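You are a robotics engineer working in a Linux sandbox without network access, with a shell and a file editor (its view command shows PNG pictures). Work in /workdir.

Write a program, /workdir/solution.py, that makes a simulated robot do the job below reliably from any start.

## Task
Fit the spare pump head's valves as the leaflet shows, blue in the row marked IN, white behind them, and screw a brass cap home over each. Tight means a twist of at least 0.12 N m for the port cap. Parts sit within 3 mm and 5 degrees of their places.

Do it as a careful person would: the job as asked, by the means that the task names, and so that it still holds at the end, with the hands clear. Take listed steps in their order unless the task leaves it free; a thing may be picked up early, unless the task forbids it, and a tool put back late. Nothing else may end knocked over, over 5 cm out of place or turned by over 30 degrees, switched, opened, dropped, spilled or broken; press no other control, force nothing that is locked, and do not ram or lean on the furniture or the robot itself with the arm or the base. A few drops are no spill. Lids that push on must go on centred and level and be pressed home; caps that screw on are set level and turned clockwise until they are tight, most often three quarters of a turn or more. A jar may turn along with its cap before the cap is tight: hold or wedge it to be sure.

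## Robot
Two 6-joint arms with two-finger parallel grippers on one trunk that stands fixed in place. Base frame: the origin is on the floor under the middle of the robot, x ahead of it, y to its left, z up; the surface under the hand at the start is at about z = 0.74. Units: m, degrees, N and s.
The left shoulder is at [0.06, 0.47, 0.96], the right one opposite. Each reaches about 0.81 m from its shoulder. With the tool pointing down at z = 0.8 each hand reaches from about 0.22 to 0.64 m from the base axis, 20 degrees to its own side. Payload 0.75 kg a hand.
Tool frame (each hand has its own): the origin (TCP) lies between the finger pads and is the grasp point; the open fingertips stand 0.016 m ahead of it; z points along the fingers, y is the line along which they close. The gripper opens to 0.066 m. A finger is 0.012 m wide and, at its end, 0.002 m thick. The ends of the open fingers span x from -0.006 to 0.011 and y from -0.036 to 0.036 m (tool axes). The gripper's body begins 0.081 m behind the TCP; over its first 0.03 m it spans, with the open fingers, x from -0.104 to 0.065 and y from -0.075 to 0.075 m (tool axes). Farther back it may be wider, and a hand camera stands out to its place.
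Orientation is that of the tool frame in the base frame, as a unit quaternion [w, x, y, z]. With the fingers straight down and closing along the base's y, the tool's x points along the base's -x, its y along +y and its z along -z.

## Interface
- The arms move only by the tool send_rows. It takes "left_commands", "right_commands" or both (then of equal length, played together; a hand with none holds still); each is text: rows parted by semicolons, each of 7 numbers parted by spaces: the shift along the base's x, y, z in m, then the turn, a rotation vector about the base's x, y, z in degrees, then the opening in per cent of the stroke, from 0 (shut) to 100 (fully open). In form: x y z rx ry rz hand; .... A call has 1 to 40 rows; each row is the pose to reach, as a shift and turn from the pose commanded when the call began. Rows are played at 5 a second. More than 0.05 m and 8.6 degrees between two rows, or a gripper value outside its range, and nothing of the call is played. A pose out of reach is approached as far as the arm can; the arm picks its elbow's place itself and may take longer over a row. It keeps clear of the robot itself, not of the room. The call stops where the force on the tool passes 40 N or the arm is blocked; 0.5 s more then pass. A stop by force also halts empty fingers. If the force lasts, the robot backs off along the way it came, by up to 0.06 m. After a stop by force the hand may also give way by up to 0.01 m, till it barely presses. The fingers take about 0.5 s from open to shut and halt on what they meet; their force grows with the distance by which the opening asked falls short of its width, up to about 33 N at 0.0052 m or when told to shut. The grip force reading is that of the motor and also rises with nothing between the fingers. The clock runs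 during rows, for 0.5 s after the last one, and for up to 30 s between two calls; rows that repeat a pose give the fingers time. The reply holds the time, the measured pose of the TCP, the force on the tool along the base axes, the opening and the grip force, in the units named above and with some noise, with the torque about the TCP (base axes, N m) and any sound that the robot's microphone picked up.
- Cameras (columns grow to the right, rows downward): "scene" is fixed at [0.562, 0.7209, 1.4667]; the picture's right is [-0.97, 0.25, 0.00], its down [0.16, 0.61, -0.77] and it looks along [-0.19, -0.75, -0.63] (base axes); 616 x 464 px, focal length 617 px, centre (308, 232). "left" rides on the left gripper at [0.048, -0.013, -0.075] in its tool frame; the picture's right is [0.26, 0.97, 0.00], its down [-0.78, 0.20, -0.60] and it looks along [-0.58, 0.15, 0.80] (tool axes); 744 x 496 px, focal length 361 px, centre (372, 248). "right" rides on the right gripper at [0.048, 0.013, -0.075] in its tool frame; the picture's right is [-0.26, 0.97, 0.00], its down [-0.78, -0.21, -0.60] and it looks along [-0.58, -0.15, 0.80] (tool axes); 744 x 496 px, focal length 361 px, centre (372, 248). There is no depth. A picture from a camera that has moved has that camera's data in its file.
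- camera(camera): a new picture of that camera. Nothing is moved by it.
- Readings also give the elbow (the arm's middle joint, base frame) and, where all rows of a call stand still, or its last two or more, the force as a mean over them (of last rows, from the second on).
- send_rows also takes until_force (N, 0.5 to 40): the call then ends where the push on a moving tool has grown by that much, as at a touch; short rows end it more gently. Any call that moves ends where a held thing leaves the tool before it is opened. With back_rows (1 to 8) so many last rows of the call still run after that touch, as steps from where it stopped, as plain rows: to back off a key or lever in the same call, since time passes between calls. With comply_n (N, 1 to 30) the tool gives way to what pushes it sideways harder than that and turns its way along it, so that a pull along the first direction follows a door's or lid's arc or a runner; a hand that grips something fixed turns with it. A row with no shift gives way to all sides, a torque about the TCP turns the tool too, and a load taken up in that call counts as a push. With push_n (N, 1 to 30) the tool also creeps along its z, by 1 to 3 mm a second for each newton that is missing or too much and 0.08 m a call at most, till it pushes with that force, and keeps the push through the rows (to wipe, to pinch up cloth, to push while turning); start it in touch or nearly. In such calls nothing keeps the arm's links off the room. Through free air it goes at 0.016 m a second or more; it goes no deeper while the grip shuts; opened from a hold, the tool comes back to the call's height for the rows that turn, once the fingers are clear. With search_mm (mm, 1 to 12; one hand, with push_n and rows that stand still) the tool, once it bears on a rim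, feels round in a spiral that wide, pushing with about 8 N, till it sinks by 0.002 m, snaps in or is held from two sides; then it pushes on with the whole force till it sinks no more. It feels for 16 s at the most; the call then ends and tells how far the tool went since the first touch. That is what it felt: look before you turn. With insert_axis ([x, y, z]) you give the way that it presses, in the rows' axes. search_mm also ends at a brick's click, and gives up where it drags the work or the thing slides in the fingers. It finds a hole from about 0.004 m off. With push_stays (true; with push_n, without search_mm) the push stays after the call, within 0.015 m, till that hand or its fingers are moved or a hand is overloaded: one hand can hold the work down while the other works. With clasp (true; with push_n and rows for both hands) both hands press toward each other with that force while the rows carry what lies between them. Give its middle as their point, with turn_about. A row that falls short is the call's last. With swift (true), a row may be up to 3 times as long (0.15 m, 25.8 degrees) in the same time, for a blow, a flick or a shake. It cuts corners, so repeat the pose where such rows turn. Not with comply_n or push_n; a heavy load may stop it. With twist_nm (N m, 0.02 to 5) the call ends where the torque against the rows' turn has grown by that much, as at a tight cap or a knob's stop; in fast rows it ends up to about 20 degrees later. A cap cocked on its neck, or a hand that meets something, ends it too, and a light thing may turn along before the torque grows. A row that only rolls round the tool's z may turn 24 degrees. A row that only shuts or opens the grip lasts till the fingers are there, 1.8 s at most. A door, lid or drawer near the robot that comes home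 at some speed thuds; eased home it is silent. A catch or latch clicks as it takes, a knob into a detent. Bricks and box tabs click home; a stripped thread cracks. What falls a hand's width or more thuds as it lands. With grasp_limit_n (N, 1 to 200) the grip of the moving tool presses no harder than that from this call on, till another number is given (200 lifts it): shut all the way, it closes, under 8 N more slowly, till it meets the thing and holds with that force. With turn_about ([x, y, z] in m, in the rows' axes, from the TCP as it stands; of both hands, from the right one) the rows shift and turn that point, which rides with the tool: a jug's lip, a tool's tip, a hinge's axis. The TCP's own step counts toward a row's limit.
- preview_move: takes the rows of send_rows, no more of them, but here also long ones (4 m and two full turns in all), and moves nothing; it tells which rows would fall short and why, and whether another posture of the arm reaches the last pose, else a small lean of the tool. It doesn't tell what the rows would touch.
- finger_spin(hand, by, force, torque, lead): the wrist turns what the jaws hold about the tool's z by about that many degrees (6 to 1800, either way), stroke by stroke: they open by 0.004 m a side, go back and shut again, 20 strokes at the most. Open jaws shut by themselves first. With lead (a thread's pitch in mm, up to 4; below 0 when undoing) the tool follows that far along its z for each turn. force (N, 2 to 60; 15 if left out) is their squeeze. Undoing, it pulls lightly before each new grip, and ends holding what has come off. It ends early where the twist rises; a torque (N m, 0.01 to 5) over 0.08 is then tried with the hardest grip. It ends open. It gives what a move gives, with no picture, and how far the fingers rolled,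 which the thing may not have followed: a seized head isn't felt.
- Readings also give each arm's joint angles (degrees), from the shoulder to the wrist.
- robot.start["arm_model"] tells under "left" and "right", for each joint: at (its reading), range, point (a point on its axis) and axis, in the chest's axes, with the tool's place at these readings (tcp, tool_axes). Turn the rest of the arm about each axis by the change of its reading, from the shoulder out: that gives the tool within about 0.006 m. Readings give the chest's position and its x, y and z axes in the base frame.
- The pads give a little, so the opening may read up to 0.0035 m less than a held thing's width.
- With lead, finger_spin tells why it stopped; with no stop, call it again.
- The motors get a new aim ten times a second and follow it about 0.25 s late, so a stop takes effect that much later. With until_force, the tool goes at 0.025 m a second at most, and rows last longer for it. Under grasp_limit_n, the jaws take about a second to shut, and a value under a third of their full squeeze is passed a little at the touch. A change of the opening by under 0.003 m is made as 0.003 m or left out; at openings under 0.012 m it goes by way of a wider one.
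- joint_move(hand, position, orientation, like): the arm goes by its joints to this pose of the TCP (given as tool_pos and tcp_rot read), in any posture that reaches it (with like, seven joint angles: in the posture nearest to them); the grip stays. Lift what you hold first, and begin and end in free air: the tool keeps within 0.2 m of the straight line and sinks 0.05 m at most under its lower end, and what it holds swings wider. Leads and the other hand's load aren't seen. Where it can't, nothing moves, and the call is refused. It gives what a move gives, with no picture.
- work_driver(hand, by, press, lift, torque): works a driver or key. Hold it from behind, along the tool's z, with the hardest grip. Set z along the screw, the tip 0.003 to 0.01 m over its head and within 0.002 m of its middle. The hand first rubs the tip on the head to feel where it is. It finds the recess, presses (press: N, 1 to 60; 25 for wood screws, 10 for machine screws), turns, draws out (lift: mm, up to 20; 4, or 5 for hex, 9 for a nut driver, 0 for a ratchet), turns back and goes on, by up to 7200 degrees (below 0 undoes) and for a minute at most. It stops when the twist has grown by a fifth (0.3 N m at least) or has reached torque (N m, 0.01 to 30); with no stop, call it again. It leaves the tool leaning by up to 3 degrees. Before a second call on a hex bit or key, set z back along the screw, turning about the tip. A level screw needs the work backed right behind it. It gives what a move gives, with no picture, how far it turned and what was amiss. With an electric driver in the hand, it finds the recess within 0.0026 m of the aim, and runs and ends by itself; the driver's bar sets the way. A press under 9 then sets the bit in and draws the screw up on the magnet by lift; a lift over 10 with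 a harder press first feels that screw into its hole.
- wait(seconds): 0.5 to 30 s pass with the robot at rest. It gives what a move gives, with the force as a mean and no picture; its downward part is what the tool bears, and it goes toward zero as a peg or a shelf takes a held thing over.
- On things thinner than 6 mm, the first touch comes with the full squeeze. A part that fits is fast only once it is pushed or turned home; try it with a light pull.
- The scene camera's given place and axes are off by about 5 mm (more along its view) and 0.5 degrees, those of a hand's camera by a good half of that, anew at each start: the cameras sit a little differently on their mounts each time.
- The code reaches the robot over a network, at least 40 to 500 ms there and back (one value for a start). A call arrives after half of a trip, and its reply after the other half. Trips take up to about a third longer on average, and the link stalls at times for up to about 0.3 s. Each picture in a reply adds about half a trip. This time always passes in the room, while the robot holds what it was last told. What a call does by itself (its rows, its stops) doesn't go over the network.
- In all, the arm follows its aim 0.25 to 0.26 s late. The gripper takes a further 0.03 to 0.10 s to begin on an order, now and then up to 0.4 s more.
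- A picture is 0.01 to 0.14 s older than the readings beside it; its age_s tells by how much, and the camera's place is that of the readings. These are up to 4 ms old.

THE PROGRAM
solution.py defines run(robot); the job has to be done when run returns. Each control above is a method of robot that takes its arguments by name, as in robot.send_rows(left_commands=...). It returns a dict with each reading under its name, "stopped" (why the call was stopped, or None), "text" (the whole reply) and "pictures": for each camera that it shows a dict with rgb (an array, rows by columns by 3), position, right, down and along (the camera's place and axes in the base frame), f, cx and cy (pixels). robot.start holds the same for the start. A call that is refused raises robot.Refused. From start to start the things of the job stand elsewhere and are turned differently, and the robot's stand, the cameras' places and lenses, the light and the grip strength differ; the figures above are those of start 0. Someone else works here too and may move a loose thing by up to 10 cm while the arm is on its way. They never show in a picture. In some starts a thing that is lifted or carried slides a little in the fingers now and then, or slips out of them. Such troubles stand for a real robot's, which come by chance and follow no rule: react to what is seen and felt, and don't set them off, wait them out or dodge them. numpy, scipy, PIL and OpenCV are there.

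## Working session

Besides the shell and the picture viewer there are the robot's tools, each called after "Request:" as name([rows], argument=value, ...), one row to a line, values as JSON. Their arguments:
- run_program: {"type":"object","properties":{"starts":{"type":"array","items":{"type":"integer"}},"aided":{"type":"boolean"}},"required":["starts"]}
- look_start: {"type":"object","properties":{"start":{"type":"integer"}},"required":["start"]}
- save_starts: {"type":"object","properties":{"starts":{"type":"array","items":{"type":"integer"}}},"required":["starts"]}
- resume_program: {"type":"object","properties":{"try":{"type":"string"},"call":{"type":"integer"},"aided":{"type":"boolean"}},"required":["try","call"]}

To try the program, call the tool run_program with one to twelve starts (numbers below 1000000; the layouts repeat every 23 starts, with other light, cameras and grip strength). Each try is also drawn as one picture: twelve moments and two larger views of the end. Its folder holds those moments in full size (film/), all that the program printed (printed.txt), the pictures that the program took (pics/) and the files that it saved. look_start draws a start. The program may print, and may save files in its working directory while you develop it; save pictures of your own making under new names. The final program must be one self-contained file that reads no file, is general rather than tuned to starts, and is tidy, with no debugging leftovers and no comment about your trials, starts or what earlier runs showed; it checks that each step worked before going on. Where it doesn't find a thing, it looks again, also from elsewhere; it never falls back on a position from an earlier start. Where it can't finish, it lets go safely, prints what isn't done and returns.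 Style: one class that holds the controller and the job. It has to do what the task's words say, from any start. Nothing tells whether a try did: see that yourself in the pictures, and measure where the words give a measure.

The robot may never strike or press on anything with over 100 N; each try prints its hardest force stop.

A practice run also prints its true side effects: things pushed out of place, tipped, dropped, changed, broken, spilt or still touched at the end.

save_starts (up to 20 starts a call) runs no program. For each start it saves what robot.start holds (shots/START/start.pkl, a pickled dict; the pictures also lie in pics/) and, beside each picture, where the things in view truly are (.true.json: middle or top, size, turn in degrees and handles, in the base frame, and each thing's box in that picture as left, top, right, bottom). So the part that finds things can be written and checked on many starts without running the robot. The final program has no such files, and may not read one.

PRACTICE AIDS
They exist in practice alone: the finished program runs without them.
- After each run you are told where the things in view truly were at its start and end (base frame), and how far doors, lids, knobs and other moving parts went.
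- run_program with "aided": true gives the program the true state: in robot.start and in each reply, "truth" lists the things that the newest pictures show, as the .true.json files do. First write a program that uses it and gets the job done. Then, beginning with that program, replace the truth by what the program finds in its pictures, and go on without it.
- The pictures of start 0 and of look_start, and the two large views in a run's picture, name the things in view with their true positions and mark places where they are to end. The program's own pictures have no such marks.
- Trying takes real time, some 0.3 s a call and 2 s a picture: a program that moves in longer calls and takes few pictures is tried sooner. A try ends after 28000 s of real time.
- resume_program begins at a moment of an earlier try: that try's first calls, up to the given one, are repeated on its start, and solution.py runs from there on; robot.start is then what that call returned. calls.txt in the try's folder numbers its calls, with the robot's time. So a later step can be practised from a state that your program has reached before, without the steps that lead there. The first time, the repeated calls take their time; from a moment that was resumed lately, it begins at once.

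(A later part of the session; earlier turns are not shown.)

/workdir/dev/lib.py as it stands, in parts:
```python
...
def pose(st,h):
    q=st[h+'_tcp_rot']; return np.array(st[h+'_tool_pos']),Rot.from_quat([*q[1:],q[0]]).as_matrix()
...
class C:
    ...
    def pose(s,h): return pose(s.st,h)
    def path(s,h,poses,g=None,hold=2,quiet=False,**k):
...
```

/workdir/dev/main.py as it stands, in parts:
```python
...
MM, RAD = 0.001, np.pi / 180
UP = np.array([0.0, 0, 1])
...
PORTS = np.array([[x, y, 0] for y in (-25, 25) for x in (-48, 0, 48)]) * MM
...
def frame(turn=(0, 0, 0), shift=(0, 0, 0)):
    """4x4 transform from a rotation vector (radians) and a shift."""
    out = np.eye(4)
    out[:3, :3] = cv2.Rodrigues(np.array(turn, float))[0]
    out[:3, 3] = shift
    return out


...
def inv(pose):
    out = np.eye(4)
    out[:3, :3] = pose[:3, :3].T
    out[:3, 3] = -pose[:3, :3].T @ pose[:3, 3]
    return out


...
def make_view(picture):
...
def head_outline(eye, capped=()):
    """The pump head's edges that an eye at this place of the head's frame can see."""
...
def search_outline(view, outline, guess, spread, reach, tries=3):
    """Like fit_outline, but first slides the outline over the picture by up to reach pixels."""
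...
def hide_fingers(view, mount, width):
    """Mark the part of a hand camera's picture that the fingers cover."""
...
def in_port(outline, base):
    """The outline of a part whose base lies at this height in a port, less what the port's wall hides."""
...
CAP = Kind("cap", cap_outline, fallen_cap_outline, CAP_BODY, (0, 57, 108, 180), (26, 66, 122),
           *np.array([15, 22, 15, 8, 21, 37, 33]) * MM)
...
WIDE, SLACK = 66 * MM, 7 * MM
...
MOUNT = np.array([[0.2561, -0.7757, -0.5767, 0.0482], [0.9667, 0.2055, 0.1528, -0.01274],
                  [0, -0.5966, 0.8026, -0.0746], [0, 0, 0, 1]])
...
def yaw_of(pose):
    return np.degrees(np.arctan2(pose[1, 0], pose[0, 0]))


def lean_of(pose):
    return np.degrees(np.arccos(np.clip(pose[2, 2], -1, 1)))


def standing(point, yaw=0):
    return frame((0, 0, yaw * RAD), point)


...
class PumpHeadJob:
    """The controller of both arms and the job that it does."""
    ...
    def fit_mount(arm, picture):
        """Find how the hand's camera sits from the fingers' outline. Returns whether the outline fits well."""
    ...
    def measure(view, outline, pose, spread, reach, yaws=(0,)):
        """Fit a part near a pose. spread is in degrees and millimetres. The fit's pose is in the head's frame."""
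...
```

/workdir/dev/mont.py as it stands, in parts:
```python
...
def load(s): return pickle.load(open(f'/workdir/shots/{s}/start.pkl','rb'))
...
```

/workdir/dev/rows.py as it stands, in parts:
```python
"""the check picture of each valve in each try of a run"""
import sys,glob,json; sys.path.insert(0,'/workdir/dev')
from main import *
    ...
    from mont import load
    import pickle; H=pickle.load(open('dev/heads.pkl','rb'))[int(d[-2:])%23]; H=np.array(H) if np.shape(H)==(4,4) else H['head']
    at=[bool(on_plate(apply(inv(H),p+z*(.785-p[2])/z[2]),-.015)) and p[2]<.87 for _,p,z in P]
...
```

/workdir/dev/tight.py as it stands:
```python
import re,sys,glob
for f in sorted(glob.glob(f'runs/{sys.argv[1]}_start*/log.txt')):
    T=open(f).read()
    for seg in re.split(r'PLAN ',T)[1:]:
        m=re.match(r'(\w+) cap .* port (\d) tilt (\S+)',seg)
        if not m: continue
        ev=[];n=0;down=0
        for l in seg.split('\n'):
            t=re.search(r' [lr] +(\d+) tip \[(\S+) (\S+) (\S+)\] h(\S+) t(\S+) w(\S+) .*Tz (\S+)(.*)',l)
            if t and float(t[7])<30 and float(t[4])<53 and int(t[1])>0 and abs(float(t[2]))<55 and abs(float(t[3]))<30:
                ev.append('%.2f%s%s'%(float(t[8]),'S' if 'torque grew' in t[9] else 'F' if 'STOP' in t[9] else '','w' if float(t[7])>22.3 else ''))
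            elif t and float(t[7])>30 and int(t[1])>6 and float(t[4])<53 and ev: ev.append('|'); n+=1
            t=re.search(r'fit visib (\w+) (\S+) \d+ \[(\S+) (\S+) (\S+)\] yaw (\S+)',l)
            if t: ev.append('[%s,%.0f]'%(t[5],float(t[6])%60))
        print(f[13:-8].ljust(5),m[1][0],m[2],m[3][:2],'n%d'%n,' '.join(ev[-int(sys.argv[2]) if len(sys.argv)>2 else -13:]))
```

View /workdir/view/a.png

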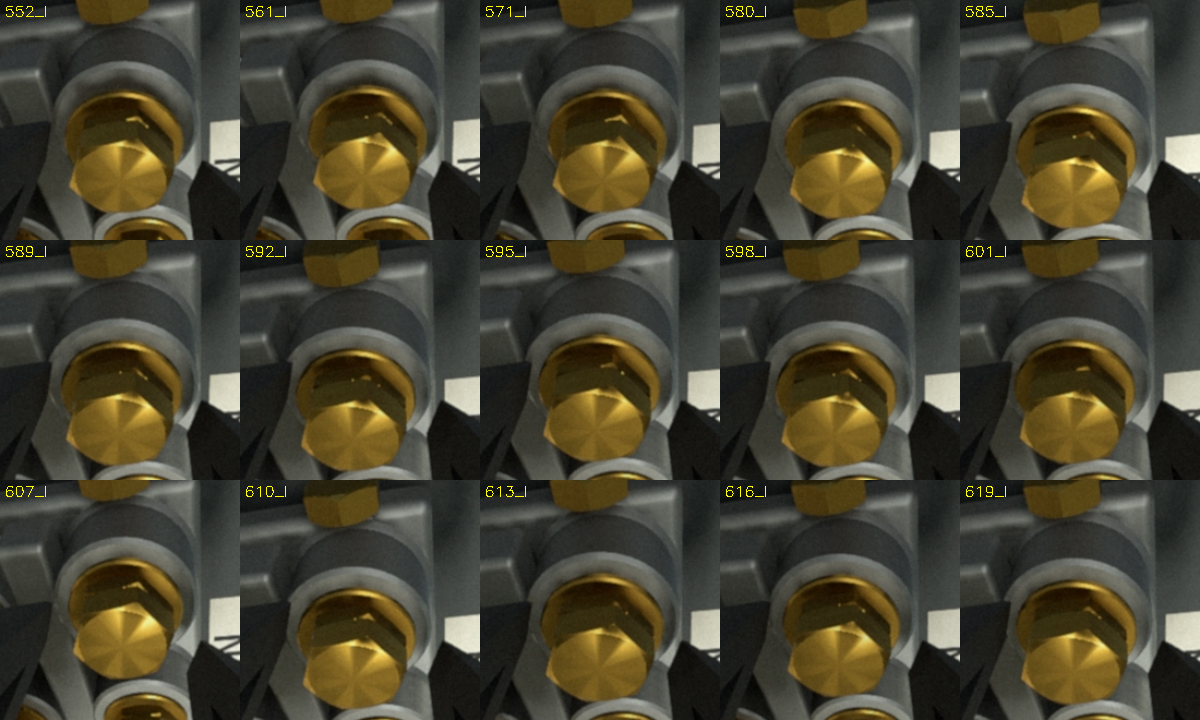

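```bash
cd /workdir && python3 dev/tight.py 028 | grep "^t62"; cat > dev/e7.py <<'EOF'
"""cap heights in the stored pictures of a self-contained try"""
import sys,glob,json,pickle; sys.path.insert(0,'/workdir/dev')
from main import *
d='runs/'+sys.argv[1]; H=pickle.load(open('dev/heads.pkl','rb'))[int(d[-2:])%23]; H=np.array(H) if np.shape(H)==(4,4) else H['head']
def pic(f):
    j=json.load(open(f[:-3]+'json')); j['rgb']=cv2.imread(f)[...,::-1]; return j
arm=SimpleNamespace(width=WIDE,mount=MOUNT.copy()); PumpHeadJob.fit_mount(arm,pic(d+'/pics/000_left.png'))
port=int(sys.argv[3]); capped=[3,4,5,0,1,2]; capped=capped[:capped.index(port)+1]
for f in sorted(glob.glob(d+'/pics/*left.png'))[-int(sys.argv[2]):]:
    v=make_view(pic(f)); hide_fingers(v,arm.mount,CAP.opening); g=inv(v.pose)@H; best=None
    for dx,dy,dz in itertools.product((-8,0,8),(-8,0,8),(-6,0,6)):
        h=search_outline(v,lambda e:head_outline(e,capped),g@frame(shift=np.array([dx,dy,dz])*MM),[3*RAD]*3+[8*MM]*3,40)
        if best is None or h.score>best.score: best=h
        if best.share>.55: break
    v.pose=inv(best.pose)
    c=max((PumpHeadJob.measure(v,in_port(cap_outline,z),standing(PORTS[port]+z*UP),[1.5,1.5,8,.5,.5,2],8,(0,20,40)) for z in (.033,.0355,.0378)),key=lambda f:f.score)
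    print(f[-12:-9],'head %.2f %d cap %.2f z %.2f yaw %.1f lean %.1f'%(best.share,best.count,c.share,c.pose[2,3]*1000,yaw_of(c.pose)%60,lean_of(c.pose)))
EOF
python3 dev/e7.py 031_start85 15 2
```

```text
t62   l 3 18 n17 0.04 0.03 0.07 | [32.7,58] 0.03 0.08 0.29 | -0.01S [32.6,58] -0.02S [32.6,58]
t62   l 4 18 n17 0.02 0.00 0.04 | [33.2,24] 0.08 0.14 0.23 | 0.01S [32.9,24] -0.02S [32.8,25]
t62   l 5 21 n17 0.11 0.04 0.04 | [32.8,24] 0.14 0.15 0.20 | -0.01S [32.6,26] -0.03S [32.7,26]
t62   l 0 15 n17 -0.01 0.04 0.05 | [32.9,59] 0.01 0.13 0.27 | 0.05S [32.6,1] 0.07S [32.6,1]
t62   l 1 15 n18 0.09 0.06 0.01 | [33.3,29] 0.06 0.12 0.22 | 0.00S [32.7,29] 0.03S [32.7,29]
t62   l 2 18 n18 0.08 0.09 -0.02 | [33.0,35] 0.09 0.14 0.23 | 0.06S [32.7,36] -0.04S [32.7,36]
552 head 0.54 125 cap 0.63 z 37.32 yaw 35.3 lean 0.2
561 head 0.54 121 cap 0.64 z 36.44 yaw 36.7 lean 0.9
571 head 0.54 120 cap 0.63 z 35.63 yaw 36.0 lean 0.5
580 head 0.54 113 cap 0.63 z 34.38 yaw 37.0 lean 0.0
585 head 0.51 113 cap 0.67 z 35.40 yaw 36.8 lean 0.1
589 head 0.54 112 cap 0.63 z 34.08 yaw 36.7 lean 0.0
592 head 0.53 103 cap 0.31 z 35.81 yaw 37.7 lean 1.9
595 head 0.53 116 cap 0.67 z 34.16 yaw 36.4 lean 0.0
598 head 0.55 103 cap 0.30 z 31.60 yaw 37.6 lean 1.0
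601 head 0.52 107 cap 0.36 z 30.89 yaw 0.3 lean 4.5
607 head 0.56 130 cap 0.66 z 34.61 yaw 36.4 lean 0.0
610 head 0.53 103 cap 0.36 z 30.42 yaw 25.3 lean 3.7
613 head 0.54 111 cap 0.63 z 34.25 yaw 36.9 lean 0.7
616 head 0.55 118 cap 0.64 z 34.16 yaw 37.0 lean 0.0
619 head 0.50 118 cap 0.69 z 35.37 yaw 36.6 lean 0.0
```

```bash
cd /workdir && python3 dev/e7.py 028_start62 8 2; python3 dev/e7.py 031_start91 8 2; grep -n "" runs/028_start62/log.txt | tail -95 | grep -E " tip |fit" | cut -d: -f2- | cut -c1-135 | tail -32
```

```text
523 head 0.49 144 cap 0.32 z 39.19 yaw 58.3 lean 1.0
529 head 0.54 125 cap 0.72 z 37.96 yaw 36.3 lean 0.9
538 head 0.53 125 cap 0.76 z 36.88 yaw 35.5 lean 1.2
548 head 0.53 120 cap 0.76 z 36.16 yaw 34.6 lean 1.3
557 head 0.54 117 cap 0.80 z 34.87 yaw 34.7 lean 1.0
571 head 0.53 119 cap 0.80 z 34.15 yaw 35.3 lean 0.3
578 head 0.55 111 cap 0.45 z 35.61 yaw 40.0 lean 0.0
581 head 0.55 111 cap 0.78 z 34.54 yaw 36.1 lean 0.9
517 head 0.47 139 cap 0.30 z 30.06 yaw 38.4 lean 1.5
524 head 0.53 125 cap 0.66 z 37.39 yaw 34.3 lean 1.7
534 head 0.54 123 cap 0.68 z 36.37 yaw 34.4 lean 1.9
543 head 0.62 113 cap 0.74 z 34.43 yaw 33.7 lean 0.9
553 head 0.63 112 cap 0.73 z 33.63 yaw 34.0 lean 0.0
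566 head 0.53 118 cap 0.70 z 33.45 yaw 34.9 lean 1.6
573 head 0.57 107 cap 0.70 z 35.01 yaw 33.6 lean 0.0
577 head 0.60 104 cap 0.71 z 32.13 yaw 34.1 lean 0.5
1090 #495    l  8 tip [47.6 -25.1 48.9] h154.8 t18.1 w37.2 F [-8.2 11.0 2.2] Tz -0.05
1094 #496    l  8 tip [48.1 -24.8 48.2] h95.1 t18.1 w21.2 F [7.9 -8.6 -2.6] Tz 0.02
1097 #497    l  8 tip [48.5 -25.5 49.1] h155.0 t18.3 w37.2 F [-8.5 10.1 2.2] Tz -0.07
1101 #498    l  8 tip [48.5 -25.7 48.0] h94.8 t17.9 w21.1 F [5.0 -6.5 -1.1] Tz 0.02
1104 #499    l  8 tip [48.6 -24.6 48.7] h154.7 t17.9 w37.1 F [-7.6 10.9 1.3] Tz -0.09
1104 #500   fit visib True 0.80 137 [47.9 -24.8 34.1] yaw 154.0 lean 0.4 moved [-0.3 -0.2 -0.8 0.1 -0.2 0.2]
1108 #501    l  8 tip [48.1 -25.4 47.4] h94.8 t18.0 w21.2 F [6.4 -6.3 -0.9] Tz -0.03
1111 #502    l  8 tip [48.1 -24.6 48.2] h154.8 t18.3 w37.2 F [-8.4 11.1 0.5] Tz -0.1
1115 #503    l  8 tip [48.1 -24.8 47.6] h95.0 t18.0 w21.1 F [6.6 -6.2 -2.2] Tz 0.06
1118 #504    l  8 tip [47.8 -24.7 48.1] h154.9 t17.8 w37.1 F [-8.4 12.0 1.4] Tz -0.07
1120 #505    l  3 tip [47.6 -24.7 47.9] h135.4 t17.9 w21.1 F [5.9 -8.7 -1.9] Tz 0.11
1122 #506    l  3 tip [47.7 -24.6 47.9] h115.0 t18.0 w21.1 F [6.8 -8.9 -2.2] Tz 0.02
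1123 #507    l  3 tip [47.9 -24.5 47.8] h95.3 t18.0 w21.1 F [7.0 -8.1 -2.6] Tz 0.02
1126 #508    l  8 tip [48.1 -25.4 47.9] h155.0 t18.3 w37.1 F [-7.7 11.4 1.1] Tz -0.04
1128 #509    l  3 tip [48.3 -25.3 47.6] h135.1 t18.0 w21.1 F [7.3 -10.4 -3.0] Tz 0.08
1129 #510    l  3 tip [48.0 -25.0 47.5] h115.2 t17.8 w21.1 F [7.3 -7.8 -2.3] Tz 0.09
1130 #511    l  3 tip [48.1 -25.2 47.4] h95.1 t18.1 w21.1 F [5.9 -7.8 -1.3] Tz -0.02
1133 #512    l  8 tip [48.0 -24.8 48.3] h154.9 t18.0 w37.1 F [-7.7 11.2 1.7] Tz -0.03
1133 #513   fit visib True 0.81 138 [47.9 -24.7 33.0] yaw 154.6 lean 0.5 moved [-0.4 -0.3 -0.3 0.2 -0.2 -0.1]
1136 #514    l  3 tip [47.9 -24.8 49.0] h135.0 t18.1 w21.1 F [5.5 -8.7 -1.2] Tz 0.09
1137 #515    l  3 tip [47.8 -25.0 48.8] h115.6 t17.9 w21.1 F [4.5 -6.7 -0.6] Tz 0.14
1138 #516    l  3 tip [47.9 -24.8 48.7] h95.9 t18.3 w21.2 F [6.7 -7.1 -0.6] Tz 0.23
1141 #517    l  8 tip [47.9 -25.2 48.6] h154.9 t18.0 w37.2 F [-8.8 11.5 1.6] Tz -0.03
1143 #518    l  3 tip [48.1 -25.4 48.5] h153.8 t17.8 w21.6 F [-5.7 7.3 -5.3] Tz 0.06 STOP stopped in row 4 (left hand): the torque grew
1145 #519    l  1 tip [47.7 -26.6 43.7] h155.1 t18.3 w37.3 F [-7.8 11.3 1.2] Tz -0.04
1145 #520   fit visib True 0.78 138 [47.8 -24.8 32.7] yaw 156.4 lean 0.2 moved [-0.1 -0.1 1.5 0.2 -0.1 -0.3]
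1148 #521    l  3 tip [50.6 -26.4 45.0] h151.6 t17.3 w21.7 F [-6.5 8.5 -4.1] Tz -0.04 STOP stopped in row 4 (left hand): the torque gre
1150 #522    l  1 tip [46.1 -26.6 43.2] h155.4 t18.3 w36.7 F [-8.8 11.4 1.5] Tz -0.06
1150 #523   fit visib True 0.78 132 [47.8 -24.8 32.7] yaw 155.9 lean 0.2 moved [-0.2 -0.2 1.0 0.2 -0.1 -0.3]
1151 #524    l  0 tip [46.3 -26.1 43.2] h155.4 t18.4 w36.7 F [-8.0 10.4 2.3] Tz -0.07
1152 #525    l  2 tip [47.0 -25.8 84.3] h155.4 t18.5 w36.7 F [0.5 -0.3 -4.6] Tz -0.03
1156 #526    l  14 tip [-7.1 -322.0 301.2] h109.2 t0.5 w36.7 F [1.1 -2.0 -3.4] Tz 0.0
```

```bash
cd /workdir; md5sum solution.py dev/main.py dev/good_031.py; wc -l solution.py; grep -n "def " dev/p2_job.py | head -100
```

```text
3b1ffbfa8412c91029e5f6a5d9d3b6ba  solution.py
3b1ffbfa8412c91029e5f6a5d9d3b6ba  dev/main.py
3b1ffbfa8412c91029e5f6a5d9d3b6ba  dev/good_031.py
1587 solution.py
41:def wrap(angle, period=360):
45:def yaw_of(pose):
49:def lean_of(pose):
53:def standing(point, yaw=0):
57:def middle_of(part):
61:def near(point, others, distance):
65:def tool_axes(heading, tilt):
73:def tool_pose(point, heading, tilt):
80:def stance_of(pose):
86:def backed_off(point, heading, tilt):
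92:def line(a, b, pace=0.03, swing=7.6):
99:def hand_points(opening):
109:def excess(value, easy, limit):
114:def on_plate(points, margin=0.0):
118:def behind_head(points, eye):
124:def cell_of(points):
130:def morph(mask, operation, radius):
135:def bench_colour(view):
143:def tints(colour, bench):
152:def colour_masks(view, points, bench):
158:def blobs(view, bench):
175:def blobs_on_head(view, before, bench, filled):
193:def looks_like(view, bench, kind, place):
204:def plain_top(view, bench, kind, pose):
211:def hide_fitted(view, kind, ports):
220:def likely_poses(kind, point, eye):
230:def size_up(view, bench, kind, point):
261:    def __init__(self, robot):
281:    def make_arm(self, name, side):
302:    def chain(arm, q):
313:    def levers(self, arm, q):
319:    def jacobian(self, arm, q):
324:    def true_pose(self, arm, q=None, errors=None):
336:    def solve(self, arm, pose, q):
347:    def read(self, arm):
349:        def reading(key):
364:    def lead(self, arm, q, way):
371:    def learn_leads(self, arm, q, way):
386:    def send(self, arm, aims, opening, **options):
406:    def follow(self, arm, poses, opening=None, touching=False, **options):
420:    def move(self, arm, pose, pace=0.03, **options):
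423:    def settle(self, arm, pose, across=1.2 * MM, upright=1.5 * MM):
432:    def grip(self, arm, opening, **options):
435:    def travel(self, arm, point, heading, tilt, opening=None):
456:    def park(self, arm):
460:    def use(self, arm):
473:    def base_of(self, arm):
477:    def bearing(self, arm, point):
481:    def obstacles(self, point):
495:    def strain(self, arm, point, heading, tilt, opening=None):
529:    def reach_in(self, arm, point, heading, tilt, opening):
534:    def variation(self):
538:    def easiest(self, arm, point, cost_of):
544:    def pick_stances(self, arm, part):
547:        def cost_of(headings):
552:    def place_stances(self, arm, kind, port):
559:    def plan(self, kind, ports):
576:    def free_spots(self, arm):
590:    def landings(self, arm, kind, pitches):
609:    def plan_shift(self, part):
613:    def shift_with(self, arm, part):
628:    def look(self, arm):
636:    def fit_mount(arm, picture):
648:    def sight_head(self, arm, view):
650:        def seen(errors):
653:        def outline(eye):
677:    def observe(self, arm):
684:    def measure(view, outline, pose, spread, reach, yaws=(0,)):
693:    def measure_about(self, view, outline, pose, pivot, spread, reach):
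700:    def locate_head(self):
712:    def before_leaflet(self, points):
716:    def chart(self, view, bench):
727:    def scan(self, view, bench):
745:    def gaze(self, arm, along, across):
757:    def hover(self, point):
772:    def examine(self, arm, view, part):
792:    def follow_up(self, patches, visited):
802:    def missing(self):
806:    def row(self, kind):
812:    def survey(self):
837:    def prepare(self):
847:    def refind(self, view, part, doubt, reach, least=0.36, yaws=(0,), height=1.0):
855:    def take(self, arm, part):
861:    def fetch(self, plan):
865:        def grasp():
888:    def seize(self, part, plan):
893:        def grasp():
899:        def track(doubt, reach):
918:    def set_down(self, arm):
932:    def shift(self, part):
941:    def rescue(self, part):
953:    def carrying(arm, base, heading):
958:    def check_hold(self, arm):
971:    def fit_valve(self, plan):
987:    def raise_over(self, arm, base, heading):
996:    def check_valve(self, plan):
1015:    def sweep(self, arm, plan, height, start, end):
1020:    def set_cap(self, plan):
1034:    def measure_cap(self, arm, plan, heights):
1044:    def screw(self, plan):
```

```bash
cd /workdir; ls
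```

```text
dev
pics
runs
shots
solution.py
start0
view
```

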